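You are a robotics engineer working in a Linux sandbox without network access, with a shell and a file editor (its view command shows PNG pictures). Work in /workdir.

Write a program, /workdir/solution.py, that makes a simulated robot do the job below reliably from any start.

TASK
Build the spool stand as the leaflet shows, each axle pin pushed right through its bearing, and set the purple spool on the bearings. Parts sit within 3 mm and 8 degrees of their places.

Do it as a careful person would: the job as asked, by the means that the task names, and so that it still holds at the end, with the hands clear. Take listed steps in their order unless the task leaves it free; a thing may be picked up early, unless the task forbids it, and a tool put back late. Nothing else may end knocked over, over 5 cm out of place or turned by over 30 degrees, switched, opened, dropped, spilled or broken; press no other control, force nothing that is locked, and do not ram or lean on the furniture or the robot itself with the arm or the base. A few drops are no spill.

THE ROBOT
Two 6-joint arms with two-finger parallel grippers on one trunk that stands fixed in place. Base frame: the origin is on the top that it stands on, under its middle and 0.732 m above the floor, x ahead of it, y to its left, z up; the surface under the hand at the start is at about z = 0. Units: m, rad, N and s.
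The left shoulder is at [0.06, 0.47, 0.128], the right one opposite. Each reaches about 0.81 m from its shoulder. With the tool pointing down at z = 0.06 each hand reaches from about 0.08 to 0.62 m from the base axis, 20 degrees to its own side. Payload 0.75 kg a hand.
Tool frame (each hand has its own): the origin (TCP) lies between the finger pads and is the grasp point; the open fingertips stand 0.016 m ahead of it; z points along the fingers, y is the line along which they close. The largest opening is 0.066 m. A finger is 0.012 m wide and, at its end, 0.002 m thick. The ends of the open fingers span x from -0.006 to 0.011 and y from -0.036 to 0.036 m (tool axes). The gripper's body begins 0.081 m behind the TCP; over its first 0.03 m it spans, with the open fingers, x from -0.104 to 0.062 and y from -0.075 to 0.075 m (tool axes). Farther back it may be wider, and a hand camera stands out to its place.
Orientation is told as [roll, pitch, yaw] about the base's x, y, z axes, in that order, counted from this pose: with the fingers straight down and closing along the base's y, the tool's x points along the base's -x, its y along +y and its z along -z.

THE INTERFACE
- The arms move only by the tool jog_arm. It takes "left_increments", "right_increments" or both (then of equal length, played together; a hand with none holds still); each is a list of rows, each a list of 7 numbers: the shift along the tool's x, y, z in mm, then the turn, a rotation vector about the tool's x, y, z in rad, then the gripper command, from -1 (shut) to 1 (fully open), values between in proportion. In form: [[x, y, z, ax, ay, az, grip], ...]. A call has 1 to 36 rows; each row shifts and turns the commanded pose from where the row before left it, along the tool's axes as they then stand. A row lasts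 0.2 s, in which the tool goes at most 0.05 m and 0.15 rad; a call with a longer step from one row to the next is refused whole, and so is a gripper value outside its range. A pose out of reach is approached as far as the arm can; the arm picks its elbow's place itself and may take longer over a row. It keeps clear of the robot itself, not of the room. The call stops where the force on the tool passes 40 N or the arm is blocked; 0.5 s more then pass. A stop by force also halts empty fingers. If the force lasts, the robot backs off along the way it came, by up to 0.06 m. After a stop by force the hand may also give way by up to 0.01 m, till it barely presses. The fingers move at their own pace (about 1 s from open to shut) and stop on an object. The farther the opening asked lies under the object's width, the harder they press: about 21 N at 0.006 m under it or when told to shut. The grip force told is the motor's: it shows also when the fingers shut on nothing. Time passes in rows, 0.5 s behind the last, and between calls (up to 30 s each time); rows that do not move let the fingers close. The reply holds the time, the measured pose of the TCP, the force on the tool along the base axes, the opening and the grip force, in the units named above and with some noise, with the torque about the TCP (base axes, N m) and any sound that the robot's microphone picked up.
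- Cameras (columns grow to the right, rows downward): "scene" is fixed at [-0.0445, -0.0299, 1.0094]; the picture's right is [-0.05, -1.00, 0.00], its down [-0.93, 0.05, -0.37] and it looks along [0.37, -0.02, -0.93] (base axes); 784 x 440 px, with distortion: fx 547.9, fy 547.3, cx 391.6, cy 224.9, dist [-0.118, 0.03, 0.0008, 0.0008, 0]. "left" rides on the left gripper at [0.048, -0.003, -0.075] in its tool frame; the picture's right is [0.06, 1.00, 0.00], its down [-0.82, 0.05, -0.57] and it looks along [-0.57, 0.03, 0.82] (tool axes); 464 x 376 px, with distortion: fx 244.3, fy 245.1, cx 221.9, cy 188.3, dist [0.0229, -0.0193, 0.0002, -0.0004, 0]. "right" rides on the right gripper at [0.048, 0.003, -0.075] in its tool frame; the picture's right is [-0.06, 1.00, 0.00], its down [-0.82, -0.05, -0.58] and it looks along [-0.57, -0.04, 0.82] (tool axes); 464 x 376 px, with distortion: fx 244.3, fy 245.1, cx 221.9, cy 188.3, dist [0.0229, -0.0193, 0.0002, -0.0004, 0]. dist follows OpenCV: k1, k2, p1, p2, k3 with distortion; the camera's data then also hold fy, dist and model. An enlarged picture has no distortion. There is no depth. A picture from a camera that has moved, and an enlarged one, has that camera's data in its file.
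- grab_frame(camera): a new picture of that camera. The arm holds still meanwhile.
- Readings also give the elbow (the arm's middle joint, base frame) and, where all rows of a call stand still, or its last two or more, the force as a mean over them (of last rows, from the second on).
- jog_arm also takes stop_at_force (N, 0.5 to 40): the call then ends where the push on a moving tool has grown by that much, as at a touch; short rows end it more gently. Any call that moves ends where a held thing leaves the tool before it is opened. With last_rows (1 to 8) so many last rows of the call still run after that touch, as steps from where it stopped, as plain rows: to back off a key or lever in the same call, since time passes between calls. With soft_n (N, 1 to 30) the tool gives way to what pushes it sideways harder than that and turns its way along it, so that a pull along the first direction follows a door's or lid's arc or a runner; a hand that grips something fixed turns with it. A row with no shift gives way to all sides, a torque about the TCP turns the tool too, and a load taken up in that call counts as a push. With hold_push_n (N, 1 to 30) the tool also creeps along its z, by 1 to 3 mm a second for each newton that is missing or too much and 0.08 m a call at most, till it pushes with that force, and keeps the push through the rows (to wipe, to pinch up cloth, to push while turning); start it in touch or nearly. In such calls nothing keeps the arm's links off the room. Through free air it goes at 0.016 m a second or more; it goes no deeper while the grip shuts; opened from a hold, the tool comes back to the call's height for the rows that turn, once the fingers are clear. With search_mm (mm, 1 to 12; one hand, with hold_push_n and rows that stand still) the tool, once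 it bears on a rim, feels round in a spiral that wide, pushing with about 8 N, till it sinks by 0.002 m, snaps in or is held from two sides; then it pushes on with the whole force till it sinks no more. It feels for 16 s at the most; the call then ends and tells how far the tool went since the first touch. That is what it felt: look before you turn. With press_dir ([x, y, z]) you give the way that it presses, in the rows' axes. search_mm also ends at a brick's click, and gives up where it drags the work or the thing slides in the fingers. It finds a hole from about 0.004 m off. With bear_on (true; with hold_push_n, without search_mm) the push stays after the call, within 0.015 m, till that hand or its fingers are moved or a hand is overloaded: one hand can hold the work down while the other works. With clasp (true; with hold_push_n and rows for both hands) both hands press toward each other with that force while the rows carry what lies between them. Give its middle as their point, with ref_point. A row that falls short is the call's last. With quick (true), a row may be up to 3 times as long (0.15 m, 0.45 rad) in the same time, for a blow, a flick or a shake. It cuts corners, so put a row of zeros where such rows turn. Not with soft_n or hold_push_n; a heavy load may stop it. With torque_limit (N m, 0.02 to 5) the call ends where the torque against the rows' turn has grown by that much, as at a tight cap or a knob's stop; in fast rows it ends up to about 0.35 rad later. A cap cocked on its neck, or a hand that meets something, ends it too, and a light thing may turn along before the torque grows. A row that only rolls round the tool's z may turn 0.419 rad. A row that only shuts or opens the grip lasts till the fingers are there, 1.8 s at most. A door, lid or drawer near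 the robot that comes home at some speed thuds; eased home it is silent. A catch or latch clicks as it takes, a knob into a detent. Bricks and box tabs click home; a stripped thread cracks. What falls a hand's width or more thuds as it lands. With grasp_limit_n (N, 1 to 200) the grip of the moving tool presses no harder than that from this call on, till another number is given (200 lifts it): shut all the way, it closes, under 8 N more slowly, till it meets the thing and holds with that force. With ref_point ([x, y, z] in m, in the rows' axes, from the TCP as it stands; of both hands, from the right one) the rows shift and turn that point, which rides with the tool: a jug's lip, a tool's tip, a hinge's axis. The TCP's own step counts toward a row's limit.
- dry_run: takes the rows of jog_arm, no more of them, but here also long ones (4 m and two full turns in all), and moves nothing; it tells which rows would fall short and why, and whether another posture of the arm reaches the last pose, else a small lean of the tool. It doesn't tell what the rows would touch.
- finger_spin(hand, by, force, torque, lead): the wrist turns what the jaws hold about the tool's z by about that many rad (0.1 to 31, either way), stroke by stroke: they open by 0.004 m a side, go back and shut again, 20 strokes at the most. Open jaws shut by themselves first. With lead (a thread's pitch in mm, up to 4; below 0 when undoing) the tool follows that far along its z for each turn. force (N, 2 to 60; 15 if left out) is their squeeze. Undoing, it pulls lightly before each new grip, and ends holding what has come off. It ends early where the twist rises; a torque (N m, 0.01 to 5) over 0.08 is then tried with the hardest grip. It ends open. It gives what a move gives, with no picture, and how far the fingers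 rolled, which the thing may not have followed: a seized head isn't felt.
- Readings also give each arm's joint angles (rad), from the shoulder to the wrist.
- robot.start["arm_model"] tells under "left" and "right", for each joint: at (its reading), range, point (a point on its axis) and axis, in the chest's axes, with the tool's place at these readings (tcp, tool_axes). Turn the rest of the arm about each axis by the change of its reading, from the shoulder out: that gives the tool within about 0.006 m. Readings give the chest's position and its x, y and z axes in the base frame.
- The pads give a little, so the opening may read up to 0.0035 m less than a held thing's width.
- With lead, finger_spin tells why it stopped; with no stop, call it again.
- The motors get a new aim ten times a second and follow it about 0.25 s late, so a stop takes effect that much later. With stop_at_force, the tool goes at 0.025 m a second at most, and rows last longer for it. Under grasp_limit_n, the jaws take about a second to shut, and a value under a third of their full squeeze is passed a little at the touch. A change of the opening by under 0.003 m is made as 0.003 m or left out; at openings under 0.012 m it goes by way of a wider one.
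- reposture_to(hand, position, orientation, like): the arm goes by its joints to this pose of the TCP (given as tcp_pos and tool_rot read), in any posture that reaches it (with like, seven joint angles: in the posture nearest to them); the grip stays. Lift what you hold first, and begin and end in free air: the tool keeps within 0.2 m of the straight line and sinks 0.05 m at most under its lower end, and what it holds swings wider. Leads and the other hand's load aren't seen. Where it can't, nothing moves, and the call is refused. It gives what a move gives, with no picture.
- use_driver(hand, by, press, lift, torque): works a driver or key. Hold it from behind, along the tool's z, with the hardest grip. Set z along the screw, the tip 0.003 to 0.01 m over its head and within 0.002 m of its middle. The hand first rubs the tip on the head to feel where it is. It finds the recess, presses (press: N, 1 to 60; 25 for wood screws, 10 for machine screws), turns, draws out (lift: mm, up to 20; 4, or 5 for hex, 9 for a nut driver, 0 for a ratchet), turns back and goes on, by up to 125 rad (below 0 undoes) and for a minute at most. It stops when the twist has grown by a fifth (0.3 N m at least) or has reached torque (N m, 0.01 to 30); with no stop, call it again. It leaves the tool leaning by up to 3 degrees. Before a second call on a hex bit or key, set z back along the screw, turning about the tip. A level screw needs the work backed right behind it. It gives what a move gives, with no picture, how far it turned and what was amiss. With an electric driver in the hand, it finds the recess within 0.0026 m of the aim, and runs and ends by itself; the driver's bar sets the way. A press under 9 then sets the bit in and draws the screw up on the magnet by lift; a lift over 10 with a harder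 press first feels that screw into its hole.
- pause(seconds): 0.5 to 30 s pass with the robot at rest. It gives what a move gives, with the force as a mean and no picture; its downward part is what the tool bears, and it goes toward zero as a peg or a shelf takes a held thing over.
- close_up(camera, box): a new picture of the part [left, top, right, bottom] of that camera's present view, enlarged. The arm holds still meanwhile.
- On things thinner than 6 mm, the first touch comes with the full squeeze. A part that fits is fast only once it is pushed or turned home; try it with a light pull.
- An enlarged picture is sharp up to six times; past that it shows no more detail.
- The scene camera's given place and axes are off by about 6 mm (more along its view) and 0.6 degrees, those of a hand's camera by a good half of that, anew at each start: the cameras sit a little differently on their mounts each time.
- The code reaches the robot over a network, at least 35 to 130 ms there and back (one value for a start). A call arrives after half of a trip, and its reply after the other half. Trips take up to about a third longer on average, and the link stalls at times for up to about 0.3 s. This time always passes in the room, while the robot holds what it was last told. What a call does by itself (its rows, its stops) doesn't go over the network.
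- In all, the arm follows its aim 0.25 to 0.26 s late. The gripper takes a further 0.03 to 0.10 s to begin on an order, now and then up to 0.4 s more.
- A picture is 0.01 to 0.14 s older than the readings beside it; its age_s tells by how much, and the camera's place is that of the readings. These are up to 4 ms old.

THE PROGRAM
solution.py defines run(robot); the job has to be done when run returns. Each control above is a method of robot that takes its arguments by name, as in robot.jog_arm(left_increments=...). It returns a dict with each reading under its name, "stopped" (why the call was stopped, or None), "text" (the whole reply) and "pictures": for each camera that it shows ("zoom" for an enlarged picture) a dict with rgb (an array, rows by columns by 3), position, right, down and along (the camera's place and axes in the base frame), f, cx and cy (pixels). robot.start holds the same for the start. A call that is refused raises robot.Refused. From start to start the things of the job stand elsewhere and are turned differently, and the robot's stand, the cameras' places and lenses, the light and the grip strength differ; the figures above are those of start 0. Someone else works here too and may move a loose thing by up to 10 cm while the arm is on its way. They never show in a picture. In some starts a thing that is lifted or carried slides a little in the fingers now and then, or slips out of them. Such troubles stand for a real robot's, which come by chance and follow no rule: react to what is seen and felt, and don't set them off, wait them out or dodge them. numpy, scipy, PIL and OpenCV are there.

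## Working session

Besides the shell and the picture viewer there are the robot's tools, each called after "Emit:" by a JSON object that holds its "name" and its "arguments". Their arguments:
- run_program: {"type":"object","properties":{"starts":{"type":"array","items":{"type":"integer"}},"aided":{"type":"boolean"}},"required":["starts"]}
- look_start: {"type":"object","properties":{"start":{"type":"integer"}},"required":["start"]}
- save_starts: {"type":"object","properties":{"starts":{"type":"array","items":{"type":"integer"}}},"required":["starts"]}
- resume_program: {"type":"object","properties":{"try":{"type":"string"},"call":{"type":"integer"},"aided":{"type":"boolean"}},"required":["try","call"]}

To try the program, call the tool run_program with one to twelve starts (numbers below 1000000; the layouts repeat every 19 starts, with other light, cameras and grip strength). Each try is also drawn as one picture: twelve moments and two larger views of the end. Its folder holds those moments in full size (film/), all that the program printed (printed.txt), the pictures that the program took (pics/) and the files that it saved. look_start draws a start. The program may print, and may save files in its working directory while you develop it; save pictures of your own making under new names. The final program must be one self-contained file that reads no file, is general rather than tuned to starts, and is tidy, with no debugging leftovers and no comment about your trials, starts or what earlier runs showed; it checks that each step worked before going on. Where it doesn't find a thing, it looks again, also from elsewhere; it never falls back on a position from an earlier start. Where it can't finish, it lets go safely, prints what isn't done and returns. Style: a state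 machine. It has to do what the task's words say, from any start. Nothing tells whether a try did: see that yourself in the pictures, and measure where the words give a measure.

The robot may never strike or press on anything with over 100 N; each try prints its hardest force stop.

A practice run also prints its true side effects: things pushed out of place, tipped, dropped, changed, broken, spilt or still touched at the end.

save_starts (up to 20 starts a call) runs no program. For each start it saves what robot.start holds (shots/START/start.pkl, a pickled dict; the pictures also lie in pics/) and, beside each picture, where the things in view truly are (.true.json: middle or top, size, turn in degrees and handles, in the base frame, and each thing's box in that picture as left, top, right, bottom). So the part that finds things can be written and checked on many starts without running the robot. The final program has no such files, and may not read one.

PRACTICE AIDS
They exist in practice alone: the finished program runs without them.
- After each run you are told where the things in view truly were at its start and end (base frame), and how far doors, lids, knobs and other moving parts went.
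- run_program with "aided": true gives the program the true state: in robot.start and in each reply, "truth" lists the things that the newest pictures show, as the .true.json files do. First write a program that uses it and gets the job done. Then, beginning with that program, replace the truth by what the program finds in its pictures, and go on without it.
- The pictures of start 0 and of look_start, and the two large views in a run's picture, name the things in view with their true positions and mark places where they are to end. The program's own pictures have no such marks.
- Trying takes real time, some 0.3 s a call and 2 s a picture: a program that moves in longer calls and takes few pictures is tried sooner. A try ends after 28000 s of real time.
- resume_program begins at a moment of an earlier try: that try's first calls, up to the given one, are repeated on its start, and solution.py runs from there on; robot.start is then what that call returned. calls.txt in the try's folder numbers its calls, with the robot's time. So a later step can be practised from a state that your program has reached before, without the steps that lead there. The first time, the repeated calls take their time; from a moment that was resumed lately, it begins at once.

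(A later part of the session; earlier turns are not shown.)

```bash
cd /workdir; cat dev/src/c_arm.py dev/src/d_hand.py dev/src/e_room.py | head -c 29500
```

```text
# ---------------------------------------------------------------- arms

JOINTS = [0, 1, 3, 4, 5, 6]
OPEN = 66.0
ROW_SHIFT, ROW_TURN = 40.0, 0.135
SAG_PER_TORQUE = np.array([0, -3.2, -1.5, -17.0, -8.0, 0]) * 1e-3
FRICTION = np.array([2.5, 12.0, 7.5, 3.5, 4.5, 4.0]) * 1e-3
FRICTION_PER_TORQUE = np.array([0, 1.2, 0, 0, 0, 0]) * 1e-3
LEAST_STEP = np.array([3.0, 4.0, 4.0, 3.5, 4.0, 4.0]) * 1e-3


class Trouble(Exception):
    """A step did not come off."""


class Chain:
    """The kinematics of one arm."""

    def __init__(self, start, name):
        model = start["arm_model"][name]
        chest = np.array(start["chest position"])
        self.zero = np.array(model["at"])[JOINTS]
        self.points = (np.array(model["point"])[JOINTS] + chest) * 1e3
        self.axes = unit(np.array(model["axis"])[JOINTS])
        self.limits = np.array(model["range"])[JOINTS]
        self.tool = pose_of(model["tool_axes"], (np.array(model["tcp"]) + chest) * 1e3)

    def forward(self, q):
        """The tool's pose, its Jacobian and a point on each joint's axis."""
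        pose, axes, points = np.eye(4), np.empty((6, 3)), np.empty((6, 3))
        for i in range(6):
            axes[i], points[i] = pose[:3, :3] @ self.axes[i], apply(pose, self.points[i])
            link = turn(*self.axes[i] * (q[i] - self.zero[i]))
            link[:3, 3] = self.points[i] - link[:3, :3] @ self.points[i]
            pose = pose @ link
        pose = pose @ self.tool
        return pose, np.vstack([np.cross(axes, pose[:3, 3] - points).T, axes.T]), points

    def inverse(self, target, q):
        """Joint angles near q that give the pose, or None."""
        scale = np.array([1e-3, 1e-3, 1e-3, 1, 1, 1])
        for _ in range(40):
            pose, jacobian, _ = self.forward(q)
            error, jacobian = gap(pose, target) * scale, jacobian * scale[:, None]
            if np.abs(error).max() < 1e-5:
                return q
            step = np.linalg.solve(jacobian.T @ jacobian + 1e-6 * np.eye(6), jacobian.T @ error)
            q = q + step * min(1, 0.3 / np.abs(step).max())
        return None

    def allows(self, q, margin):
        """Whether the joints keep a margin from their ends, and the elbow from being straight."""
        return q is not None and q[2] > 0.3 + margin and bool(
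            np.all(q > self.limits[:, 0] + margin) and np.all(q < self.limits[:, 1] - margin))

    def torques(self, q, load=0.0):
        """Roughly what gravity puts on each joint, in N m."""
        pose, jacobian, points = self.forward(q)
        masses = ((2, (points[1] + points[2]) / 2, 1.0), (3, (points[2] + points[3]) / 2, 0.8),
                  (6, apply(pose, [0, 0, -110]), 0.9), (6, pose[:3, 3], load))
        torques = np.zeros(6)
        for count, centre, mass in masses:
            moments = np.cross(centre - points[:count], [0, 0, -9.81e-3 * mass])
            torques[:count] += (jacobian[3:, :count].T * moments).sum(1)
        return torques


class Drive:
    """Moves one arm so that its readings come to rest where asked, in spite of sag and friction."""

    def __init__(self, robot, name):
        self.robot, self.name = robot, name
        self.chain, self.body = Chain(robot.start, name), Chain(robot.start, name)
        self.shoulder = self.chain.points[1]
        self.body.tool = self.body.tool @ FINGERTIP
        self.read(robot.start)
        self.command = self.chain.forward(self.q)[0]
        self.opening = OPEN
        self.load, self.pace = 0.0, 1.0
        self.learnt = {1: np.zeros(6), -1: np.zeros(6)}
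        self.synced, self.shunned = False, []

    def read(self, reply):
        pose = shift(*np.array(reply[self.name + "_tcp_pos"]) * 1e3)
        pose[:3, :3] = Rotation.from_euler("xyz", reply[self.name + "_tool_rot"]).as_matrix() @ DOWN[:3, :3]
        angles = np.array(reply[self.name + "_joint angles"])[JOINTS]
        exact = self.chain.inverse(pose, angles)
        self.q = angles if exact is None else exact
        self.width = reply[self.name + "_width"] * 1e3
        self.force = np.array(reply[self.name + "_wrist_force"])

    def lead(self, q, ways):
        """How far the command has to lie from q for joints that go the given ways (-1, 0 or 1)."""
        torques = self.chain.torques(q, self.load)
        middle = SAG_PER_TORQUE * torques + (self.learnt[1] + self.learnt[-1]) / 2
        half = FRICTION + FRICTION_PER_TORQUE * np.abs(torques) + (self.learnt[1] - self.learnt[-1]) / 2
        return middle + ways * half

    def rows_to(self, pose):
        twist = to_twist(inv(self.command) @ pose)
        count = int(max(norm(twist[:3]) / 48, norm(twist[3:]) / 0.147)) + 1
        start, rows = self.command, []
        for i in range(1, count + 1):
            command = start @ from_twist(twist * i / count)
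            rows.append([*map(float, to_twist(inv(self.command) @ command)), float(self.opening / OPEN * 2 - 1)])
            self.command = command
        return rows

    def play(self, rows, **manner):
        for i in range(0, len(rows), 36):
            reply = self.robot.jog_arm(**{self.name + "_increments": rows[i:i + 36]}, **manner)
            self.read(reply)
            if reply["stopped"] or "out of reach" in reply["text"]:
                self.command, self.synced = self.chain.forward(self.q)[0], False
                self.shunned += [] if "left the tool" in reply["text"] else [self.tip()]
                raise Trouble(f"the {self.name} hand stopped: {reply['stopped'] or 'out of reach'}")

    def follow(self, path, opening=None, free=True):
        """Goes through joint angles, one row each. In free air it learns from where it comes to rest."""
        self.opening = self.opening if opening is None else opening
        rows, start, last, ways = [], self.q, self.q, np.zeros(6)
        for q in path:
            moving = np.abs(q - last) > 1e-3
            ways = np.where(moving, np.sign(q - last), ways)
            last = np.where(moving, q, last)
            rows += self.rows_to(self.chain.forward(q + self.lead(q, ways))[0])
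        rows += self.rows_to(self.command) + self.rows_to(self.chain.forward(path[-1] + self.lead(path[-1], 0))[0])
        self.play(rows)
        if free and not self.synced:
            self.reposture(path[-1])
        elif free:
            error = np.clip(path[-1] - self.q, -0.012, 0.012)
            for way in (1, -1):
                self.learnt[way] += 0.3 * error * (ways == way) * (np.abs(path[-1] - start) > 0.6 * LEAST_STEP)

    def reposture(self, q):
        """Goes to joint angles by the joints, which also tells the commanded pose anew."""
        pose = self.chain.forward(q + self.lead(q, 0))[0]
        angles = Rotation.from_matrix(pose[:3, :3] @ DOWN[:3, :3].T).as_euler("xyz")
        self.read(self.robot.reposture_to(hand=self.name, position=(pose[:3, 3] / 1e3).tolist(),
                                          orientation=angles.tolist(), like=np.insert(q, 2, 0).tolist()))
        self.command, self.synced = pose, True

    def grip(self, opening):
        self.opening = opening
        self.play(self.rows_to(self.command))

    def bear_down(self, force):
        """Presses straight down on what the fingertips stand on: the command leads by as much as the joints yield."""
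        rows = []
        for load in np.linspace(self.load, -force / 9.81, 8):
            self.load = load
            rows += self.rows_to(self.chain.forward(self.q + self.lead(self.q, 0))[0])
        self.play(rows + self.rows_to(self.command) * 3)

    def tip(self, q=None):
        """Where the fingertips truly are, as far as that is known."""
        return self.body.forward(self.q if q is None else q)[0]

    def solve(self, target, margin):
        """Joint angles that put the fingertips at a pose, or None."""
        x, y, _ = target[:3, 3] - self.shoulder
        q = np.array([np.arctan2(y, x) * self.chain.axes[0, 2], 0.3, 1.3, 0, 1.5, 0])
        pose, jacobian, _ = self.body.forward(q)
        q[5] = heading(inv(pose) @ target) * (jacobian[3:, 5] @ pose[:3, 2])
        q = self.body.inverse(target, q)
        return wrap(q) if q is not None and self.chain.allows(wrap(q), margin) else None

    def line(self, q, target, step=ROW_SHIFT):
        """Joint angles that take the fingertips from those of q straight to a pose, or None."""
        start, path = self.tip(q), []
        way = gap(start, target)
        count = int(max(norm(way[:3]) / step, norm(way[3:]) / ROW_TURN) / self.pace) + 1
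        for part in np.arange(1, count + 1) / count:
            pose = turn(*way[3:] * part) @ start
            pose[:3, 3] = start[:3, 3] + way[:3] * part
            q = self.body.inverse(pose, q)
            if not self.chain.allows(q, 0.0):
                return None
            path.append(q)
        return path

    def swing(self, q, target):
        """Joint angles that go evenly from q to others."""
        poses = [self.tip(between) for between in np.linspace(q, target, 9)]
        steps = np.array([gap(a, b) for a, b in zip(poses, poses[1:])])
        rows = 8 * max(norm(steps[:, :3], axis=1).max() / ROW_SHIFT, norm(steps[:, 3:], axis=1).max() / ROW_TURN)
        return list(np.linspace(q, target, int(rows / self.pace) + 2))

    def go(self, target, step=ROW_SHIFT, opening=None, free=True):
        path = self.line(self.q, target, step)
        if path is None:
            raise Trouble(f"the {self.name} hand cannot reach {target[:3, 3].round()}")
        self.follow(path, opening, free)

    def settle(self, target, slack, point=(0, 0, 0), axes=np.eye(3), tries=6):
        """Nudges till a point that rides with the fingertips is within slack of its place, along the given axes."""
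        for _ in range(tries + 1):
            tip = self.tip()
            lever = np.cross(np.eye(3), tip[:3, :3] @ np.array(point, float)).T
            weights = np.block([[axes.T, axes.T @ lever], [np.zeros((3, 3)), np.eye(3)]])
            weights /= np.r_[slack, [rad(1.5)] * 3][:, None]
            error = weights @ gap(tip, target)
            if np.abs(error).max() < 1 or _ == tries or not self.nudge(error, weights):
                return np.abs(error).max() < 1.5

    def nudge(self, error, weights):
        """One small step against a weighted error, by those joints alone that can make it in spite of stiction."""
        jacobian = weights @ self.body.forward(self.q)[1]
        best = (error @ error, None)
        for chosen in itertools.product((False, True), repeat=6):
            chosen, step = np.array(chosen), np.zeros(6)
            if not chosen.any():
                continue
            step[chosen] = np.linalg.lstsq(jacobian[:, chosen], error, rcond=None)[0]
            step[chosen] = np.sign(step[chosen]) * np.maximum(np.abs(step), LEAST_STEP)[chosen]
            cost = ((error - jacobian @ step) ** 2).sum() + ((jacobian * 0.4 * LEAST_STEP * chosen) ** 2).sum()
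            if cost < best[0]:
                best = (cost, step)
        if best[1] is not None:
            self.follow([self.q + best[1]])
        return best[1] is not None



# ---------------------------------------------------------------- hands and their cameras

OFFSET_SIGMAS = np.array([0.03, 0.01, 0.01, 0.06, 0.025, 0.04])


class Hand(Drive):
    """An arm with its camera. It learns how far its joints are from their readings by looking at the stand."""

    def __init__(self, robot, name):
        super().__init__(robot, name)
        self.side = np.sign(self.shoulder[1])
        self.camera = Camera(robot, name)
        self.mount = inv(self.chain.forward(self.q)[0]) @ self.camera.first.pose
        self.tip_in_camera = inv(self.mount) @ FINGERTIP
        self.thing, self.held = None, None
        self.state, self.covariance = np.zeros(9), np.zeros((9, 9))

    def forget_offsets(self):
        self.state[:6], self.body.zero = 0, self.chain.zero
        self.covariance = np.diag(np.r_[OFFSET_SIGMAS, 0, 0, 0] ** 2)

    def expect_stand(self, pose, distance, angle):
        """Takes the stand to be at a pose, give or take that much."""
        self.state[6:] = pose[0, 3], pose[1, 3], heading(pose)
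        self.covariance[6:], self.covariance[:, 6:] = 0, 0
        self.covariance[6:, 6:] = np.diag(np.square([distance, distance, angle]))

    @property
    def stand(self):
        x, y, angle = self.state[6:]
        return shift(x, y, BOARD_Z) @ turn(z=angle)

    def learn(self, look, fit):
        """One Kalman step on the joints' offsets and the stand's place, from a fit of the stand."""
        def seen(state):
            self.state, self.body.zero = state, self.chain.zero - state[:6]
            look.camera = self.tip(look.q) @ inv(self.tip_in_camera)
            return to_twist(inv(fit.pose) @ inv(look.camera) @ self.stand)

        prior = state = self.state
        lever = np.eye(6)
        lever[:3, 3:] = np.cross(np.eye(3), -apply(inv(fit.pose), self.tip_in_camera[:3, 3])).T
        noise = fit.covariance + lever @ np.diag(np.square([0.7] * 3 + [rad(0.3)] * 3)) @ lever.T
        for _ in range(2):
            miss = seen(state)
            jacobian = np.transpose([(seen(state + step) - miss) / 1e-4 for step in np.eye(9) * 1e-4])
            gain = self.covariance @ jacobian.T @ inv(jacobian @ self.covariance @ jacobian.T + noise)
            state = prior - gain @ (miss + jacobian @ (prior - state))
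        seen(state)
        self.covariance = (np.eye(9) - gain @ jacobian) @ self.covariance
        fit.place = look.camera @ fit.pose

    def agree(self, state, covariance):
        """One Kalman step towards the stand's place as the other hand has it; this is what tells the first joint's offset."""
        noise = covariance[6:, 6:] + np.diag(np.square([1.5, 1.5, rad(0.6)]))
        gain = self.covariance[:, 6:] @ inv(self.covariance[6:, 6:] + noise)
        self.state = self.state + gain @ (state[6:] - self.state[6:])
        self.covariance = self.covariance - gain @ self.covariance[6:]
        self.body.zero = self.chain.zero - self.state[:6]

    def look(self):
        view = self.camera.picture()
        q = self.chain.inverse(view.pose @ inv(self.mount), self.q)
        self.q = self.q if q is None else q
        look = Look(view, self.tip() @ inv(self.tip_in_camera),
                    [apply(self.tip_in_camera, solid) for solid in hand_solids(self.width)])
        look.q = self.q
        return look

    def enlarge(self, look, shape, place, margin):
        """Adds to a look an enlarged picture of a thing."""
        look.views.append(self.camera.enlarged(np.vstack(shape.placed(inv(look.camera) @ place)), margin))

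    def find_fingers(self, views):
        """Measures where the fingertips are in the camera's frame; their true outline has the most light round it."""
        shape, expected, sigmas = fingers(self.width), inv(self.mount) @ FINGERTIP, [6, 6, 6, 0.01, 0.01, 0.01]

        def merit(fit):
            points, normals, _ = shape.outline(views[0], fit.pose)
            pixels = views[0].project(apply(fit.pose, points))
            return fit.support - np.mean([view.across(view.colour("dark"), pixels, normals, 6)[:, 8:] for view in views])

        starts = [shift(*unit(expected[:3, 3]) * farther) @ expected for farther in range(-15, 16, 5)]
        fits = [track([view], shape, slide(view, shape, start, 12), sigmas, [5, 4, 3, 2.1, 1, 1], expected=expected)
                for view in views for start in starts]
        fit = max((fit for fit in fits if fit.support > 0.7), key=merit, default=None)
        if fit:
            self.tip_in_camera = track(views, shape, fit.pose, sigmas, [1, 1], expected=expected).pose
        return fit is not None

    def take(self, thing, held):
        """Notes what the fingers hold, and its pose in their frame."""
        self.thing, self.held = thing, held
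        self.load, self.pace = (0.3, 0.5) if thing and thing.shape is SPOOL else (0.0, 1.0)

    def load_solids(self):
        return self.thing.shape.placed(self.tip() @ self.held) if self.thing else []


# ---------------------------------------------------------------- what is known of the room

FIXTURE_TOP = BOARD_Z + 8
PARTS_TOP = BOARD_Z + 30
TALLEST = BOARD_Z + 2 * SPOOL_RADIUS


class Thing:
    """A thing and where it was last seen."""

    def __init__(self, shape, place):
        self.shape, self.place = shape, place
        self.failures, self.confirmed = 0, False

    @property
    def at(self):
        return self.place[:3, 3]

    @property
    def middle(self):
        """The middle of its thickest part."""
        return apply(self.place, self.shape.solids[0].mean(0))

    @property
    def upended(self):
        """Whether its axis points up."""
        return abs(self.place[2, 1]) > 0.55

    @property
    def handling(self):
        """How wide it is between the fingers, how far they open for it, and from how high they come down."""
        if self.shape is BEARING:
            return (2 * BEARING_RADIUS, 36, 20) if self.upended else (BEARING_WIDTH, 24, 22)
        return (HEAD_WIDTH, 32, 22) if self.shape is PIN else (SPOOL_WIDTH, OPEN, 42)

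    def distance(self, points):
        return self.shape.distance(apply(inv(self.place), points)).min()

    def coincides(self, other):
        return other.shape is self.shape and norm((other.middle - self.middle)[:2]) < 14

    def strays(self, place, distance, angle):
        """Whether another place differs from its own by more than that."""
        along = self.place[:3, 1] @ place[:3, 1]
        return norm(place[:3, 3] - self.at) > distance or (along if self.shape is PIN else abs(along)) < np.cos(rad(angle))


class Pocket:
    """One of the four places for a bearing and its pin; the poses are in the stand's frame."""

    def __init__(self, x, side):
        self.seat = shift(x, side * RAIL_Y, AXLE_Z)
        self.hole = shift(x, side * WALL_Y, AXLE_Z) @ turn(z=np.pi * (side > 0))
        self.has_bearing = self.doubtful = self.has_pin = self.pin_home = False
        self.pin_gap, self.touches = 0.0, 0


class Room:
    """The board, the things on it and what the hands have to keep clear of."""

    def __init__(self, shoulders):
        self.columns = [([5, 0], 70, 55, 32)] + [(shoulder[:2], 190, 85, 45) for shoulder in shoulders]
        self.board = self.stand = self.spool = self.cradle = self.helper = None
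        self.loose, self.mistaken = [], []
        self.pockets = [Pocket(x, side) for side in (-1, 1) for x in (AXLE_X, -AXLE_X)]

    def level(self, point):
        """The height of the ground at a point; None where no part is looked for, as on the leaflet."""
        x, y, _ = apply(inv(self.board), point)
        if not (-BOARD_X - 150 < x < BOARD_X + 30 and abs(y) < BOARD_Y + 150):
            return None
        return BOARD_Z if abs(x) < BOARD_X and abs(y) < BOARD_Y else 0.0

    def fitted(self):
        """The heads of the pins that are in the stand."""
        return [Thing(PIN, self.stand.place @ pocket.hole) for pocket in self.pockets if pocket.has_pin]

    def things(self, shape=None):
        return [thing for thing in [self.stand, self.spool] + self.loose if thing and shape in (None, thing.shape)]

    def clearance(self, points, skip=()):
        """How near points come to the robot's post and shoulders, the leaflet behind the board, a thing, or a helping hand."""
        gaps = [(norm(points[:, :2] - centre, axis=1) - np.where(points[:, 2] < step, foot, shaft)).min()
                for centre, step, foot, shaft in self.columns]
        if self.board is not None:
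            x, _, z = apply(inv(self.board), points).T
            gaps.append((BOARD_X + 25 + 0.36 * z - x).min())
        if self.helper is not None:
            gaps.append(self.helper.query(points)[0].min() - 10)
        if not self.spool:
            gaps.append(points[:, 2].min() - TALLEST)
        others = self.things() + (self.fitted() if self.stand not in skip else [])
        return min(gaps + [thing.distance(points) for thing in others if thing not in skip])

    def is_fitted(self, thing):
        return any(thing.coincides(pin) for pin in self.fitted())

    def note(self, shape, place):
        """Keeps a pin or bearing that was seen, unless it is known already or has proved a mistake before."""
        thing = Thing(shape, place)
        if not any(thing.coincides(other) for other in self.loose + self.fitted() + self.mistaken):
            self.loose.append(thing)
```

```bash
cd /workdir; cat dev/src/b_vision.py
```

```text
# ---------------------------------------------------------------- pictures

def ramp(x, low, high):
    return np.clip((x - low) / (high - low), 0, 1)


COLOURS = {
    "teal": lambda r, g, b: ramp(g - r, 0.16, 0.32) * ramp(b - g, 0.35, 0.2),
    "yellow": lambda r, g, b: ramp(g - b, 0.14, 0.4) * ramp(g - r, 0.2, 0.08) * ramp(g - r, -0.55, -0.4),
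    "purple": lambda r, g, b: ramp(b - g, 0.25, 0.45) * ramp(r - g, -0.05, 0.1),
    "red": lambda r, g, b: ramp(r - g, 0.3, 0.6) * ramp(r - b, 0.15, 0.4),
    "dark": lambda r, g, b: 5.6 - (r + g + b) / 3,
}


class View:
    """A picture with its camera."""

    def __init__(self, picture):
        self.rgb = np.asarray(picture["rgb"])
        self.height, self.width = self.rgb.shape[:2]
        self.focal = np.array([picture["f"], picture.get("fy", picture["f"])])
        self.centre = np.array([picture["cx"], picture["cy"]])
        self.dist = np.array(picture.get("dist", np.zeros(5)), float)
        self.pose = pose_of([picture["right"], picture["down"], picture["along"]], np.array(picture["position"]) * 1e3)
        self.tone = cv2.GaussianBlur(np.sqrt(self.rgb.astype(np.float32) + 4), (0, 0), 0.7)
        self.logs = np.log(cv2.GaussianBlur(self.rgb.astype(np.float32), (0, 0), 1.0) + 12)
        self.maps = {}

    def colour(self, name):
        """How much each pixel is of a colour, from 0 to 1."""
        if name not in self.maps:
            self.maps[name] = COLOURS[name](*np.moveaxis(self.logs, 2, 0)).astype(np.float32)
        return self.maps[name]

    def project(self, points):
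        k1, k2, p1, p2 = self.dist[:4]
        x, y = (points[:, :2] / np.maximum(points[:, 2:], 3)).T
        r = np.minimum(x * x + y * y, 2)
        gain = 1 + k1 * r + k2 * r * r
        return np.c_[x * gain + 2 * p1 * x * y + p2 * (r + 2 * x * x),
                     y * gain + 2 * p2 * x * y + p1 * (r + 2 * y * y)] * self.focal + self.centre

    def rays(self, pixels):
        matrix = np.array([[self.focal[0], 0, self.centre[0]], [0, self.focal[1], self.centre[1]], [0, 0, 1]])
        flat = cv2.undistortPoints(np.array(pixels, float).reshape(-1, 1, 2), matrix, self.dist)[:, 0]
        return np.c_[flat, np.ones(len(flat))]

    def on_level(self, pixels, camera, z):
        """Where the rays of these pixels meet the level z, for a camera at that pose."""
        rays = self.rays(pixels) @ camera[:3, :3].T
        return camera[:3, 3] + rays * ((z - camera[2, 3]) / np.minimum(rays[:, 2:], -1e-3))

    def shows(self, pixels, border=3):
        return np.all((pixels > border) & (pixels < np.array([self.width, self.height]) - 1 - border), axis=1)

    def mask(self, solids, grow=0):
        """The pixels covered by convex solids, each given by its corners in the camera's frame."""
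        mask = np.zeros((self.height, self.width), np.uint8)
        for corners in solids:
            if corners[:, 2].max() > 3:
                pixels = np.clip(self.project(corners), -2e4, 2e4)
                cv2.fillConvexPoly(mask, cv2.convexHull(np.rint(pixels * 8).astype(np.int32)), 1, cv2.LINE_8, 3)
        if grow:
            size = 2 * abs(grow) + 1
            mask = (cv2.dilate if grow > 0 else cv2.erode)(mask, cv2.getStructuringElement(cv2.MORPH_ELLIPSE, (size, size)))
        return mask > 0

    def at(self, image, pixels):
        columns, rows = np.rint(pixels).astype(int).T
        return image[np.clip(rows, 0, self.height - 1), np.clip(columns, 0, self.width - 1)]

    def patches(self, colour, hidden, join):
        """A mask for each patch of a colour; bits that lie within join pixels of each other count as one."""
        mask = (self.colour(colour) > 0.5) & ~hidden
        count, labels = cv2.connectedComponents(cv2.dilate(mask.astype(np.uint8), np.ones((join, join))))
        sizes = np.bincount(labels[mask], minlength=count)
        return [mask & (labels == i) for i in np.argsort(-sizes)[:40] if sizes[i] >= 12]

    def across(self, image, pixels, normals, reach):
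        """The image's values along each normal, averaged a little along the edge."""
        line = pixels[:, None] + np.arange(-reach, reach + 1)[:, None] * normals[:, None]
        along = np.c_[-normals[:, 1], normals[:, 0]][:, None]
        return np.mean([cv2.remap(image, (line + k * along).astype(np.float32), None, cv2.INTER_LINEAR,
                                  borderMode=cv2.BORDER_REPLICATE) for k in (-2, -1, 0, 1, 2)], axis=0)

    def seek_edges(self, pixels, normals, outer, colour, reach):
        """Along each normal: how far off the likeliest edge is, and how clear it is."""
        tone = self.across(self.tone, pixels, normals, reach + 2)
        slope = norm(tone[:, 2:] - tone[:, :-2], axis=2)
        before, middle, after = slope[:, :-2], slope[:, 1:-1], slope[:, 2:]
        share = self.across(self.colour(colour), pixels, normals, reach + 3)
        inside, outside = share[:, :-6], share[:, 6:]
        fitting = np.where(outer[:, None], ramp(inside - outside, 0.08, 0.4), ramp(np.maximum(inside, outside), 0.3, 0.6))
        offsets = np.arange(-reach, reach + 1)
        clear = fitting * ramp(middle, 0.12, 1.0) * (middle >= before) * (middle > after)
        score = clear * np.sqrt(middle) * np.exp(-(offsets / (0.8 * reach)) ** 2)
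        best = (np.arange(len(pixels)), score.argmax(1))
        fine = 0.5 * (before[best] - after[best]) / np.minimum(before[best] - 2 * middle[best] + after[best], -1e-6)
        return offsets[best[1]] + np.clip(fine, -0.5, 0.5), clear[best]


class Camera:
    """One of the robot's cameras."""

    def __init__(self, robot, name):
        self.robot, self.name = robot, name
        self.first = View(robot.start["pictures"][name])

    def picture(self):
        return View(self.robot.grab_frame(camera=self.name)["pictures"][self.name])

    def enlarged(self, points, margin):
        """An enlarged picture of some points of the camera's frame, with a margin in mm round them."""
        pixels, size = self.first.project(points), np.array([self.first.width, self.first.height])
        room = margin * self.first.focal[0] / max(points[:, 2].mean(), 20)
        low, high = np.maximum(pixels.min(0) - room, 0), np.minimum(pixels.max(0) + room, size)
        half = size / 2 * np.clip(((high - low) / size).max(), 1 / 6, 1)
        middle = np.clip((low + high) / 2, half, size - half)
        frame = np.rint(np.r_[middle - half, middle + half]).astype(int).tolist()
        return View(self.robot.close_up(camera=self.name, box=frame)["pictures"]["zoom"])


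def middle_of(mask):
    moments = cv2.moments(mask.view(np.uint8), True)
    return np.array([moments["m10"], moments["m01"]]) / max(moments["m00"], 1)


def rim_of(view, corners, pose, spacing=4.0):
    """Points along a convex solid's outline: in its own frame, in the picture, and their outward normals there."""
    pixels = view.project(apply(pose, corners))
    first = cv2.convexHull(pixels.astype(np.float32), returnPoints=False)[:, 0]
    second = np.roll(first, -1)
    lengths = np.minimum(norm(pixels[second] - pixels[first], axis=1), 900)
    ends = np.cumsum(lengths)
    marks = np.arange(spacing / 2, ends[-1], spacing)
    side = np.searchsorted(ends, marks)
    part = ((ends[side] - marks) / lengths[side])[:, None]
    points = corners[first[side]] * part + corners[second[side]] * (1 - part)
    way = unit(pixels[second[side]] - pixels[first[side]])
    return points, view.project(apply(pose, points)), np.c_[way[:, 1], -way[:, 0]]


class Shape:
    """A thing of one colour, made of convex solids; its outline is what the camera follows.

    rests are the poses in which it can lie on a level, and usable picks the outline's points that count.
    guises are the ways it may look: as it is, or with a part of it hidden in a fixture.
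    """

    def __init__(self, colour, solids, rests=(), usable=None):
        self.colour, self.solids, self.rests, self.usable = colour, solids, rests, usable
        self.guises = [self]

    def placed(self, pose):
        return [apply(pose, corners) for corners in self.solids]

    def distance(self, points):
        """How far points of its own frame lie from the thing, taken as a cylinder."""
        corners = np.vstack(self.solids)
        radius = norm(corners[:, ::2], axis=1).max()
        return box_distance(np.c_[norm(points[:, ::2], axis=1), points[:, 1]],
                            [-radius, corners[:, 1].min()], [radius, corners[:, 1].max()])

    def parts(self, eye):
        """The solids that show the colour to that eye, and those of another colour that stand in front of them."""
        return self.solids, []

    def region(self, view, pose):
        shown, covered = (view.mask([apply(pose, c) for c in solids]) for solids in self.parts(inv(pose)[:3, 3]))
        return shown & ~covered

    def outline(self, view, pose):
        """Points of the outline in the thing's frame, with outward normals in the picture."""
        solids, covers = self.parts(inv(pose)[:3, 3])
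        placed, points, normals = [apply(pose, corners) for corners in solids + covers], [], []
        for i, corners in enumerate(solids + covers):
            own, pixels, out = rim_of(view, corners, pose)
            beside = view.at(view.mask(placed[:i] + placed[i + 1:]), pixels + 2 * out)
            keep, sign = (~beside, 1) if i < len(solids) else (beside, -1)
            points.append(own[keep])
            normals.append(sign * out[keep])
        points, normals = np.vstack(points), np.vstack(normals)
        keep = self.usable(points) if self.usable else np.ones(len(points), bool)
        return points[keep], normals[keep], np.ones(keep.sum(), bool)

    edges = outline


class Fit:
    """Where a thing is in a camera's frame, and how well the picture bears that out."""

    def __init__(self, pose, support=0.0, count=0, covariance=None):
        self.pose, self.support, self.count, self.covariance = pose, support, count, covariance


def track(views, shape, pose, sigmas, reaches, blockers=(), expected=None):
    """Fits a shape's pose to the edges in pictures taken from one place.

    sigmas tell how far the pose may stray from the expected one, along and about the thing's own axes;
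    reaches are the search widths of the rounds, in mm; blockers are solids that may hide the thing.
    """
    expected = pose if expected is None else expected
    blocked = [view.mask(blockers, 3 + int(view.focal[0] / 300)) for view in views]
    prior = 1 / np.r_[sigmas, 0.4]
    nudges = [from_twist(twist) for twist in np.diag([1e-2] * 3 + [1e-4] * 3)]
    swell, fit = 0.0, Fit(pose)
    for reach_mm in reaches:
        found = []
        for view, hidden in zip(views, blocked):
            points, normals, outer = (shape.outline if reach_mm > 2 else shape.edges)(view, pose)
            pixels = view.project(apply(pose, points))
            keep = view.shows(pixels) & ~view.at(hidden, pixels) & (apply(pose, points)[:, 2] > 20)
            if keep.sum() < 5:
                continue
            points, normals, outer, pixels = points[keep], normals[keep], outer[keep], pixels[keep]
            scale = view.focal[0] / np.median(apply(pose, points)[:, 2])
            reach = int(np.clip(reach_mm * scale, 3, 60))
            offsets, clear = view.seek_edges(pixels, normals, outer, shape.colour, reach)
            edges = pixels + offsets[:, None] * normals
            clear = clear * view.shows(edges) * ~view.at(hidden, edges)
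            found.append((view, points, normals, outer, edges, clear, max(0.45, reach / 8), max(1.2, 0.35 * scale)))
        if not found:
            return Fit(pose)

        def misses(trial):
            return np.concatenate([((f[0].project(apply(trial, f[1])) - f[4]) * f[2]).sum(1) for f in found])

        outer, clear = (np.concatenate([f[k] for f in found]) for k in (3, 5))
        noise, allowed = (np.concatenate([np.full(len(f[1]), f[k]) for f in found]) for k in (6, 7))
        for widening in (4, 2, 1):
            miss = misses(pose)
            jacobian = np.c_[np.transpose([misses(pose @ n) - miss for n in nudges]) / ([1e-2] * 3 + [1e-4] * 3), outer]
            miss = miss + swell * outer
            weight = clear / (1 + (miss / (noise * widening)) ** 2) / (3 * noise) ** 2
            information = (jacobian.T * weight) @ jacobian + np.diag(prior ** 2)
            strayed = np.r_[to_twist(inv(expected) @ pose), swell]
            step = -np.linalg.solve(information, jacobian.T @ (weight * miss) + prior ** 2 * strayed)
            pose, swell = pose @ from_twist(step[:6]), swell + step[6]
        agrees = (np.abs(misses(pose) + swell * outer) < allowed) & (clear > 0.05)
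        fit = Fit(pose, agrees[outer].mean() if outer.any() else 0.0, int(agrees.sum()), inv(information)[:6, :6])
    return fit


def slide(view, shape, pose, reach, blockers=()):
    """Shifts a pose across the line of sight, by up to reach, to where the shape covers its colour best."""
    pixels = int(min(reach * view.focal[0] / pose[2, 3], 200))
    small = max(1, pixels // 20)
    region = shape.region(view, pose)
    stencil = 2.0 * region - cv2.dilate(region.view(np.uint8), np.ones((5 + 4 * small,) * 2))
    evidence = (2 * view.colour(shape.colour) - 1) * ~view.mask(blockers, 2)
    stencil, evidence = (cv2.resize(a.astype(np.float32), None, fx=1 / small, fy=1 / small, interpolation=cv2.INTER_AREA)
                         for a in (stencil, evidence))
    score = cv2.matchTemplate(np.pad(evidence, pixels // small), stencil, cv2.TM_CCORR)
    moved = (np.array(cv2.minMaxLoc(score)[3]) - pixels // small) * small
    return shift(*moved / view.focal * pose[2, 3]) @ pose



def resting(pose, across, up, tilt, spin):
    """Sigmas along and about a thing's own axes, from those along and about the level's."""
    share = pose[:3, :3].T ** 2
    return np.sqrt(np.r_[share @ np.square([across, across, up]), share @ np.square([tilt, tilt, spin])])


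class Look:
    """Pictures from one place, with the camera's pose in the world and the solids that block its view."""

    def __init__(self, view, camera, blockers=()):
        self.view, self.views, self.camera, self.blockers = view, [view], camera, list(blockers)

    def blocked_by(self, solids):
        return self.blockers + [apply(inv(self.camera), corners) for corners in solids]

    def find(self, shape, place, sigmas, reaches, sweep=0, hidden_by=()):
        """Fits a shape that is expected at a place of the world, after a sweep over that many mm round it."""
        expected, blockers = inv(self.camera) @ place, self.blocked_by(hidden_by)
        first = slide(self.view, shape, expected, sweep, blockers) if sweep else expected
        fit = track(self.views, shape, first, sigmas, reaches, blockers, expected)
        fit.place = self.camera @ fit.pose
        return fit

    def spot(self, shape, level, least=0.5, heights=(0,)):
        """The places of all things of a shape, the best match first.

        level gives the ground's height at a point, or None; a thing may rest at any of the heights above that.
        """
        view, hidden, found = self.view, self.view.mask(self.blockers, 3), []
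        for patch in view.patches(shape.colour, hidden, 5):
            matches = [self.match(guise, shift(z=height) @ rest, patch, hidden, level, 1 - height / 200)
                       for guise in shape.guises for rest in guise.rests for height in heights]
            found.append(max(matches, key=lambda match: match[0]))
        return [place for overlap, place in sorted(found, key=lambda match: -match[0]) if overlap > least]

    def match(self, shape, rest, patch, hidden, level, likelihood):
        """Lays a shape, resting in a given way, over a patch; tells how well the two overlap, and where it is then."""
        view, middle = self.view, middle_of(patch)
        ground = level(view.on_level([middle], self.camera, rest[2, 3])[0])
        if ground is None:
            return 0.0, None
        height = ground + rest[2, 3]
        aim = view.on_level([middle], self.camera, height)[0]
        place = shift(aim[0], aim[1], ground) @ rest
        for _ in range(3):
            region = shape.region(view, inv(self.camera) @ place) & ~hidden
            if not 0.2 < np.count_nonzero(region) / np.count_nonzero(patch) < 5:
                return 0.0, None
            place = shift(*aim - view.on_level([middle_of(region)], self.camera, height)[0]) @ place
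        in_sight = view.shows(view.project(apply(inv(self.camera), place[None, :3, 3])))[0]
        return likelihood * in_sight * np.count_nonzero(region & patch) / np.count_nonzero(region | patch), place

    def sees(self, points, hidden_by=(), border=3):
        """Which of some points of the world the first picture shows, and their pixels."""
        points = apply(inv(self.camera), points)
        pixels = self.view.project(points)
        seen = self.view.shows(pixels, border) & (points[:, 2] > 0.7 * norm(points[:, :2], axis=1))
        return seen & ~self.view.at(self.view.mask(self.blocked_by(hidden_by), 4), pixels), pixels

    def closer(self, camera, point, margin):
        """An enlarged look at a point of the world and so many mm round it."""
        return Look(camera.enlarged(apply(inv(self.camera), [point]), margin), self.camera, self.blockers)

    def tiles(self, camera, points):
        """Enlarged looks that between them show those of the points that are in sight, the first points first."""
        points = points[self.sees(points)[0]]
        while len(points):
            tile = self.closer(camera, points[0], 80)
            yield tile
            points = points[1:][~tile.sees(points[1:], border=15)[0]]

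    def top_view(self, points, hidden_by=()):
        """The brightness, as a logarithm, at a grid of points of the world; nan where they are not seen."""
        seen, pixels = self.sees(points.reshape(-1, 3), hidden_by)
        return np.where(seen, self.view.at(self.view.logs.mean(2), pixels), np.nan).reshape(points.shape[:2])


def grid(half_x, half_y, step):
    """Points of a level sheet round the origin, as rows by columns by 3."""
    x, y = np.meshgrid(*(np.arange(-(half // step), half // step + 1) * step for half in (half_x, half_y)), indexing="ij")
    return np.stack([x, y, 0 * x], axis=2).astype(float)


def inside(points, half_x, half_y):
    return (np.abs(points[..., 0]) <= half_x) & (np.abs(points[..., 1]) <= half_y)


def correlate(evidence, stencil):
    """At each point of a grid, the evidence under a stencil as a share of the stencil's positive weight."""
    stencil = stencil.astype(np.float32) / stencil[stencil > 0].sum()
    return cv2.filter2D(np.nan_to_num(evidence).astype(np.float32), -1, stencil.astype(np.float32), borderType=cv2.BORDER_CONSTANT)


def best_place(score, points):
    """The best score on a grid of points, and that point."""
    return score.max(), points.reshape(-1, 3)[score.argmax()]
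```

```bash
cd /workdir; cat dev/src/b_wshapes.py; cat dev/ck.py dev/tr.sh dev/ed.py dev/ld.py dev/pc.py; ls runs | tail -30
```

```text
# ---------------------------------------------------------------- the things

BOARD_Z = 9.0
FINGERTIP = shift(2.5, 0, 16)

RAIL_Y, RAIL_HALF, SLOT_HALF, RAIL_END, RAIL_TOP = 23.5, 7.97, 3.8, 55.0, 25.7
PLATE_X, PLATE_Y, PLATE_TOP = 62.0, 48.0, 4.19
AXLE_X, AXLE_Z, AXLE_PLAY = 36.0, 17.9, 0.9
WALL_Y = RAIL_Y + RAIL_HALF


def finger(width, side, length=70.0):
    """One finger's wedge, in the frame between the fingertips."""
    return np.array([[x, side * (width / 2 + y), -back] for back in (0, length)
                     for x in (5.04 + 0.188 * back, -5.04 - 0.36 * back) for y in (0.097 * back, 1.68 + 0.444 * back)])


def fingers(width):
    return Shape("dark", [finger(width, 1), finger(width, -1)],
                 usable=lambda p: p[:, 2] > np.where(p[:, 0] > 0, -30, -44))


def hand_solids(width):
    """What of a hand its own camera sees: the fingers and their carriers."""
    return [finger(width, side) for side in (1, -1)] + [
        box([-30, side * (width / 2 + 7), -80], [20, side * (width / 2 + 90), -55]) for side in (1, -1)]


def hand_points(width):
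    """Points all over a hand: fingers, rail, camera, side block, motor and wrist."""
    wedges = [finger(width, side, length)[4:] for side in (1, -1) for length in (0, 6, 12, 19, 27, 37, 50, 70)]
    blocks = [([-20, -76, -110], [20, 76, -86]), ([20, -8, -104], [58, 8, -85]), ([-120, -21, -150], [-70, 21, -106]),
              ([-70, -18, -145], [10, 18, -110]), ([-40, -40, -235], [36, 40, -145])]
    return np.vstack(wedges + [list(itertools.product(*(np.linspace(a, b, int((b - a) / 22) + 2) for a, b in zip(*block))))
                               for block in blocks])


class Stand(Shape):
    """The teal base: origin under its middle, x along the rails."""

    def __init__(self):
        round_edge = [(1.5 - 1.5 * np.cos(a), z + 1.5 * np.sin(a * way))
                      for z, way in ((1.5, -1), (PLATE_TOP - 1.5, 1)) for a in np.linspace(0, np.pi / 2, 4)]
        solids = [np.array([[sx * (PLATE_X - inset), sy * (PLATE_Y - inset), z]
                            for inset, z in round_edge for sx in (-1, 1) for sy in (-1, 1)])]
        self.lines, self.blocks = [], []
        for rail in (-RAIL_Y, RAIL_Y):
            solids.append(box([-RAIL_END, rail - SLOT_HALF, 2], [RAIL_END, rail + SLOT_HALF, 18.9]))
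            for side in (-1, 1):
                out, brim, slot = (rail + side * y for y in (RAIL_HALF, SLOT_HALF + 1.5, SLOT_HALF))
                profile = [(out, PLATE_TOP), (out, RAIL_TOP), (brim, RAIL_TOP), (slot, RAIL_TOP - 1.5)]
                solids.append(np.array([[x, y, z] for x in (-RAIL_END, RAIL_END) for y, z in profile + [(slot, 2)]]))
                self.blocks.append((min(out, slot), max(out, slot)))
                self.lines += [((-RAIL_END, y, z), (RAIL_END, y, z), 40) for y, z in profile]
                self.lines += [((x, out, PLATE_TOP), (x, out, RAIL_TOP), 8) for x in (-RAIL_END, RAIL_END)]
                self.lines += [((x, out, RAIL_TOP), (x, brim, RAIL_TOP), 2) for x in (-RAIL_END, RAIL_END)]
            self.lines += [((x, rail - RAIL_HALF, PLATE_TOP), (x, rail + RAIL_HALF, PLATE_TOP), 6) for x in (-RAIL_END, RAIL_END)]
        super().__init__("teal", solids, [turn(z=rad(a)) for a in range(-90, 90, 15)])

    def distance(self, points):
        points = np.c_[np.abs(points[:, :2]), points[:, 2]]
        plate = box_distance(points, [-PLATE_X, -PLATE_Y, -9], [PLATE_X, PLATE_Y, 1])
        rail = box_distance(points, [-RAIL_END, RAIL_Y - RAIL_HALF, 0], [RAIL_END, WALL_Y, RAIL_TOP])
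        bearing = norm(points - [AXLE_X, RAIL_Y, RAIL_TOP - 2], axis=1) - 5
        return np.minimum(plate, np.minimum(rail, bearing))

    def behind_wall(self, points, eye):
        hidden, way = np.zeros(len(points), bool), eye - points
        for low, high in self.blocks:
            ends = (np.array([[-RAIL_END + 0.2, low + 0.2, 0], [RAIL_END - 0.2, high - 0.2, RAIL_TOP - 0.8]])[:, None] - points) / way
            hidden |= np.maximum(ends.min(0).max(1), 0) < ends.max(0).min(1)
        return hidden

    def edges(self, view, pose):
        eye = inv(pose)[:3, 3] + 1e-6
        points = [np.linspace(a, b, 2 * count + 1)[1::2] for a, b, count in self.lines]
        tangents = [np.tile(np.subtract(b, a), (count, 1)) for a, b, count in self.lines]
        for side, x in itertools.product((-1, 1), (-AXLE_X, AXLE_X)):
            if side * eye[1] > WALL_Y + 10:
                points.append(ring(5.13, side * WALL_Y, 20) + [x, 0, AXLE_Z])
                tangents.append(ring(1, 0, 20, np.pi / 2))
        points, tangents = np.vstack(points), unit(np.vstack(tangents))
        pixels = view.project(apply(pose, points))
        way = unit(view.project(apply(pose, points + 0.1 * tangents)) - pixels)
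        keep = ~self.behind_wall(points, eye) & view.at(view.mask(self.placed(pose), -2), pixels)
        inner = points[keep], np.c_[way[:, 1], -way[:, 0]][keep], np.zeros(keep.sum(), bool)
        return tuple(np.concatenate(pair) for pair in zip(self.outline(view, pose), inner))


STAND = Stand()

# A pin's origin is where its shaft leaves the head, and the shaft runs along +y.
HEAD_LENGTH, HEAD_WIDTH, SHAFT_LENGTH = 14.25, 15.15, 16.75
HEAD = np.vstack([ring((HEAD_WIDTH / 2 - 0.93 * (1 - np.cos(a))) / np.cos(np.pi / 8), y + way * 0.93 * np.sin(a), 8, np.pi / 8)
                  for y, way in ((0.93 - HEAD_LENGTH, -1), (-0.93, 1)) for a in np.linspace(0, np.pi / 2, 4)])
SHAFT = np.vstack([ring(3.97, -1), ring(3.97, SHAFT_LENGTH - 1.95), ring(2.6, SHAFT_LENGTH)])
PIN = Shape("yellow", [HEAD, SHAFT], [shift(z=HEAD_WIDTH / 2) @ turn(z=rad(a)) for a in range(0, 360, 15)]
            + [shift(z=HEAD_LENGTH) @ turn(z=rad(a)) @ turn(x=np.pi / 2) for a in (0, 22)])


class PinHead(Shape):
    """The head of a pin that is in its hole; the edges of its top flat tell how it is turned."""

    def __init__(self):
        super().__init__("yellow", [HEAD], usable=lambda p: (p[:, 1] < -1) | (np.abs(p[:, 0]) > 4.5))

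    def edges(self, view, pose):
        corners = ring(HEAD_WIDTH / 2 / np.cos(np.pi / 8), 0, 8, np.pi / 8)
        corners = corners[corners @ unit(inv(pose)[:3, 3] * [1, 0, 1]) > 5]
        points = np.array([corner - [0, y, 0] for corner in corners for y in np.linspace(2, HEAD_LENGTH - 2, 15)])
        way = unit(view.project(apply(pose, points + [0, 0.1, 0])) - view.project(apply(pose, points)))
        inner = points, np.c_[way[:, 1], -way[:, 0]], np.zeros(len(points), bool)
        return tuple(np.concatenate(pair) for pair in zip(self.outline(view, pose), inner))


PIN_HEAD = PinHead()

# The origin of a bearing and of the spool is its middle, and its axis is y.
BEARING_RADIUS, BEARING_WIDTH = 11.0, 7.0
SPOOL_RADIUS, SPOOL_WIDTH, FLANGE, WINDING_RADIUS = 70.0, 50.0, 3.0, 58.0
SPOOL_Z = AXLE_Z - AXLE_PLAY + np.sqrt((SPOOL_RADIUS + BEARING_RADIUS) ** 2 - AXLE_X ** 2)


class Bearing(Shape):
    """Known by the red seal on the face that is turned to the camera."""

    def __init__(self, racked=False):
        upright = [shift(z=BEARING_RADIUS) @ turn(z=rad(a)) for a in range(-90, 90, 15)]
        flat = [] if racked else [shift(z=BEARING_WIDTH / 2) @ turn(x=np.pi / 2)]
        super().__init__("red", [cylinder(BEARING_RADIUS, -BEARING_WIDTH / 2, BEARING_WIDTH / 2)], upright + flat)
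        self.racked = racked
        self.guises += [] if racked else [Bearing(racked=True)]

    def parts(self, eye):
        face = np.copysign(BEARING_WIDTH / 2, eye[1])
        rack = box([-12, face, -12], [12, face, -5])
        return [ring(9.2, face)], [ring(5.95, face)] + [rack] * self.racked


class Spool(Shape):
    """Known by the purple winding, part of which the nearer flange hides."""

    def __init__(self):
        super().__init__("purple", [cylinder(SPOOL_RADIUS, -SPOOL_WIDTH / 2, SPOOL_WIDTH / 2)],
                         [shift(z=SPOOL_RADIUS) @ turn(z=rad(a)) for a in range(-90, 90, 10)])

    def parts(self, eye):
        inner, side = SPOOL_WIDTH / 2 - FLANGE, np.sign(eye[1])
        flange = cylinder(SPOOL_RADIUS, side * inner, side * SPOOL_WIDTH / 2)
        return [cylinder(WINDING_RADIUS, -inner, inner)], [flange] if abs(eye[1]) > inner else []


BEARING, SPOOL = Bearing(), Spool()


BOARD_X, BOARD_Y = 145.0, 350.0
CHOCK_X, CHOCK_HALF, CHOCK_Y, CHOCK_TOP = 33.5, 4.5, 35.0, 6.0


def find_board(look):
    """The light kit board on the darker table: how clearly it shows, and the pose of its top."""
    points, sheet, found = grid(500, 700, 4) + [350, 0, BOARD_Z], grid(400, 400, 4), []
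    light = look.top_view(points)
    edges = np.nan_to_num(light - np.nanmedian(light)).astype(np.float32)
    edges = np.clip(cv2.GaussianBlur(edges, (0, 0), 0.7) - cv2.GaussianBlur(edges, (0, 0), 3), -0.15, 0.15) / 0.15
    for angle in rad(np.arange(-45, 46)):
        own = apply(turn(z=-angle), sheet)
        rims = [inside(own, BOARD_X + more, BOARD_Y + more) * 1.0 for more in (-10, 0, 10)]
        score, point = best_place(correlate(edges, 2 * rims[1] - rims[0] - rims[2]), points)
        found.append((score / 2, shift(*point) @ turn(z=angle)))
    return max(found, key=lambda item: item[0])


def darkness(light):
    """1 where a top view of the board shows something dark, 0 on the bare board, nan where it shows nothing."""
    return ramp(np.nanpercentile(light, 70) - light, 0.35, 0.65)


def find_chocks(dark, points):
    """The middle between the two dark chocks, from the darkness at a 2 mm grid of points along the board's axes."""
    sheet = grid(CHOCK_X + 14, CHOCK_Y + 10, 2)
    sheet[..., 0] = np.abs(sheet[..., 0]) - CHOCK_X
    bars, around = inside(sheet, CHOCK_HALF, CHOCK_Y), inside(sheet, CHOCK_HALF + 8, CHOCK_Y + 8)
    return best_place(correlate(1.5 * dark - 0.5, bars) - 1.4 * correlate(dark, around & ~bars), points)


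def shows_seated_bearing(look, stand, seat):
    """Whether there is steel where a seated bearing's top would be, and the teal stand all round it."""
    view, pose = look.views[-1], inv(look.camera) @ stand
    body = BEARING.solids[0]
    grow = int(1.5 * view.focal[0] / (pose @ seat)[2, 3]) + 1
    free = ~view.mask(look.blockers, grow)
    top = view.mask([apply(pose @ seat, body[body[:, 2] > 7])], -grow // 2) & free
    around = view.mask(STAND.placed(pose), -grow) & free & view.mask([apply(pose @ seat, body)], 6 * grow)
    around &= ~view.mask([apply(pose @ seat, body)], 2 * grow)
    teal = view.colour("teal")
    shares = teal[top].sum() / max(top.sum(), 1), teal[around].sum() / max(around.sum(), 1)
    look.shares = shares
    return top.any() and shares[0] < 0.4 and shares[1] > 0.85
# offline restore of a checkpoint: from ck import *; g,job=ck('015_start9',308)
import sys;sys.path.insert(0,'/workdir/dev')
from ld import *
import io
def ck(run,call):
    g=source();name,b=pickle.load(open(f'/workdir/runs/{run}/ck.pkl','rb'))[call];job=g['Job'].__new__(g['Job'])
    class U(pickle.Unpickler):
        def persistent_load(s,p): return {'robot':lambda:None,'none':lambda:None,'method':lambda:getattr(job,p[1]),'refused':lambda:Exception,'g':lambda:g[p[1]]}[p[0]]()
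    job.__dict__.update(U(io.BytesIO(b)).load())
    return g,job
_ck=ck
def ck(run,call):
    g,job=_ck(run,call)
    for h in job.hands:
        if not hasattr(h,'shunned'): h.shunned=[]
    if not hasattr(job.room,'columns'): job.room.columns=g['Room']([h.shoulder for h in job.hands]).columns
    return g,job
#!/bin/bash
# tr.sh run_dir [from_call] [to_call]: compact trace
awk -v a=${2:-0} -v b=${3:-99999} '$1+0>=a && $1+0<=b' /workdir/runs/$1*/trace.txt | grep -v "find spool 0.9[0-9]* [0-9][0-9] \|find stand [01].[0-9]* [0-9][0-9] \|spot stand \[\]\|spot spool \[\]\|spot bearing \[\]\|spot pin \[\]\| CHOOSE\| ASSIGN" | sed 's/  */ /g; s/\[ /[/g; s/\. /  /g;s/  */ /g' | cut -c1-170
V='/workdir/dev/src/b_vision.py';S='/workdir/dev/src/b_wshapes.py';J='/workdir/dev/src/f_job.py';R='/workdir/dev/src/e_room.py';A='/workdir/dev/src/c_arm.py';H='/workdir/dev/src/d_hand.py';G='/workdir/dev/src/a_geom.py';D='/workdir/dev/dbg.py'
def sub(f,a,b,n=1):
    s=open(f).read();assert s.count(a)>=1,(f,a);assert n==0 or s.count(a)==n,(a,s.count(a));open(f,'w').write(s.replace(a,b))
def method(f,name,new,indent=4):
    """replace a whole def (to the next def/class at same or lower indent)"""
    import re
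    s=open(f).read();pad=' '*indent
    m=re.search(r'^%sdef %s\(.*?(?=^\n+(?: {0,%d})(?:def |class |@|# ----|[A-Z_]+ = )|\Z)'%(pad,name,indent),s,re.S|re.M);assert m,name
    open(f,'w').write(s[:m.start()]+new.strip('\n')+'\n'+s[m.end():])
import pickle,glob,os,sys,numpy as np
from PIL import Image
np.set_printoptions(precision=2,suppress=True,linewidth=170)
def rundir(r,s=None):
    return sorted(glob.glob(f'/workdir/runs/{int(r):03d}_start{"*" if s is None else s}'))[0]
def load(r,s=None):
    d=rundir(r,s);st,log=pickle.load(open(d+'/rec.pkl','rb'))
    fs=[f for f in sorted(glob.glob(d+'/pics/*.png'),key=lambda f:int(os.path.basename(f).split('_')[0])) if not os.path.basename(f).startswith('000')]
    pics=[];last=st
    n=sum(len(e[3]['pictures']) for e in log);fs=fs[len(fs)-n:]
    for e in log:
        if 't' in e[3]: last=e[3]
        for c,p in e[3]['pictures'].items():
            p['file']=fs[len(pics)];p['call']=e[0];p['camera']=e[2].get('camera');p['last']=last;p['truth']=e[3].get('truth');p['zoom']=c=='zoom';pics.append(p)
    return st,log,pics
def rgb(p):
    p['rgb']=np.asarray(Image.open(p['file']).convert('RGB'));return p
def sheet(ims,out,cols=4,w=None,labels=None):
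    from PIL import ImageDraw
    ims=[Image.fromarray(i) for i in ims]
    if w: ims=[im.resize((w,int(im.height*w/im.width)),Image.LANCZOS) for im in ims]
    cw=max(i.width for i in ims);ch=max(i.height for i in ims)
    W=Image.new('RGB',(cw*cols,ch*((len(ims)+cols-1)//cols)))
    for i,im in enumerate(ims):
        if labels: ImageDraw.Draw(im).text((3,3),str(labels[i]),fill=(255,0,0))
        W.paste(im,((i%cols)*cw,(i//cols)*ch))
    W.save(out)
def source(*names):
    g={}
    for f in sorted(glob.glob('/workdir/dev/src/*.py')):
        if not names or os.path.basename(f)[0] in names: exec(compile(open(f).read(),f,'exec'),g)
    return g
if __name__=='__main__':
    # ld.py run start cols width idx...
    st,log,P=load(sys.argv[1],sys.argv[2]);ii=[int(a) for a in sys.argv[5:]] or range(len(P))
    sheet([rgb(P[i])['rgb'] for i in ii],'/tmp/a.png',int(sys.argv[3]),int(sys.argv[4]) or None,[f"{i} c{P[i]['call']} {P[i]['camera']}" for i in ii])
# pc.py run start cols width call...  -> sheet of the pictures of those calls
import sys;sys.path.insert(0,'dev')
from ld import *
st,log,P=load(sys.argv[1],sys.argv[2]);cs=[int(a) for a in sys.argv[5:]];Q=[p for c in cs for p in P if p['call']==c]
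sheet([rgb(p)['rgb'] for p in Q],'/tmp/a.png',int(sys.argv[3]),int(sys.argv[4]) or None,[f"c{p['call']} {p['camera']}" for p in Q])
015_start9
016_start0
016_start11
016_start5
016_start9
017_start0
017_start9
018_start0
018_start9
019_start9
020_start0
021_start0
022_start0
022_start11
023_start0
024_start1
024_start15
024_start2
024_start4
025_start1
025_start10
025_start12
025_start13
025_start14
025_start16
025_start17
025_start18
025_start4
025_start7
026_start18
```

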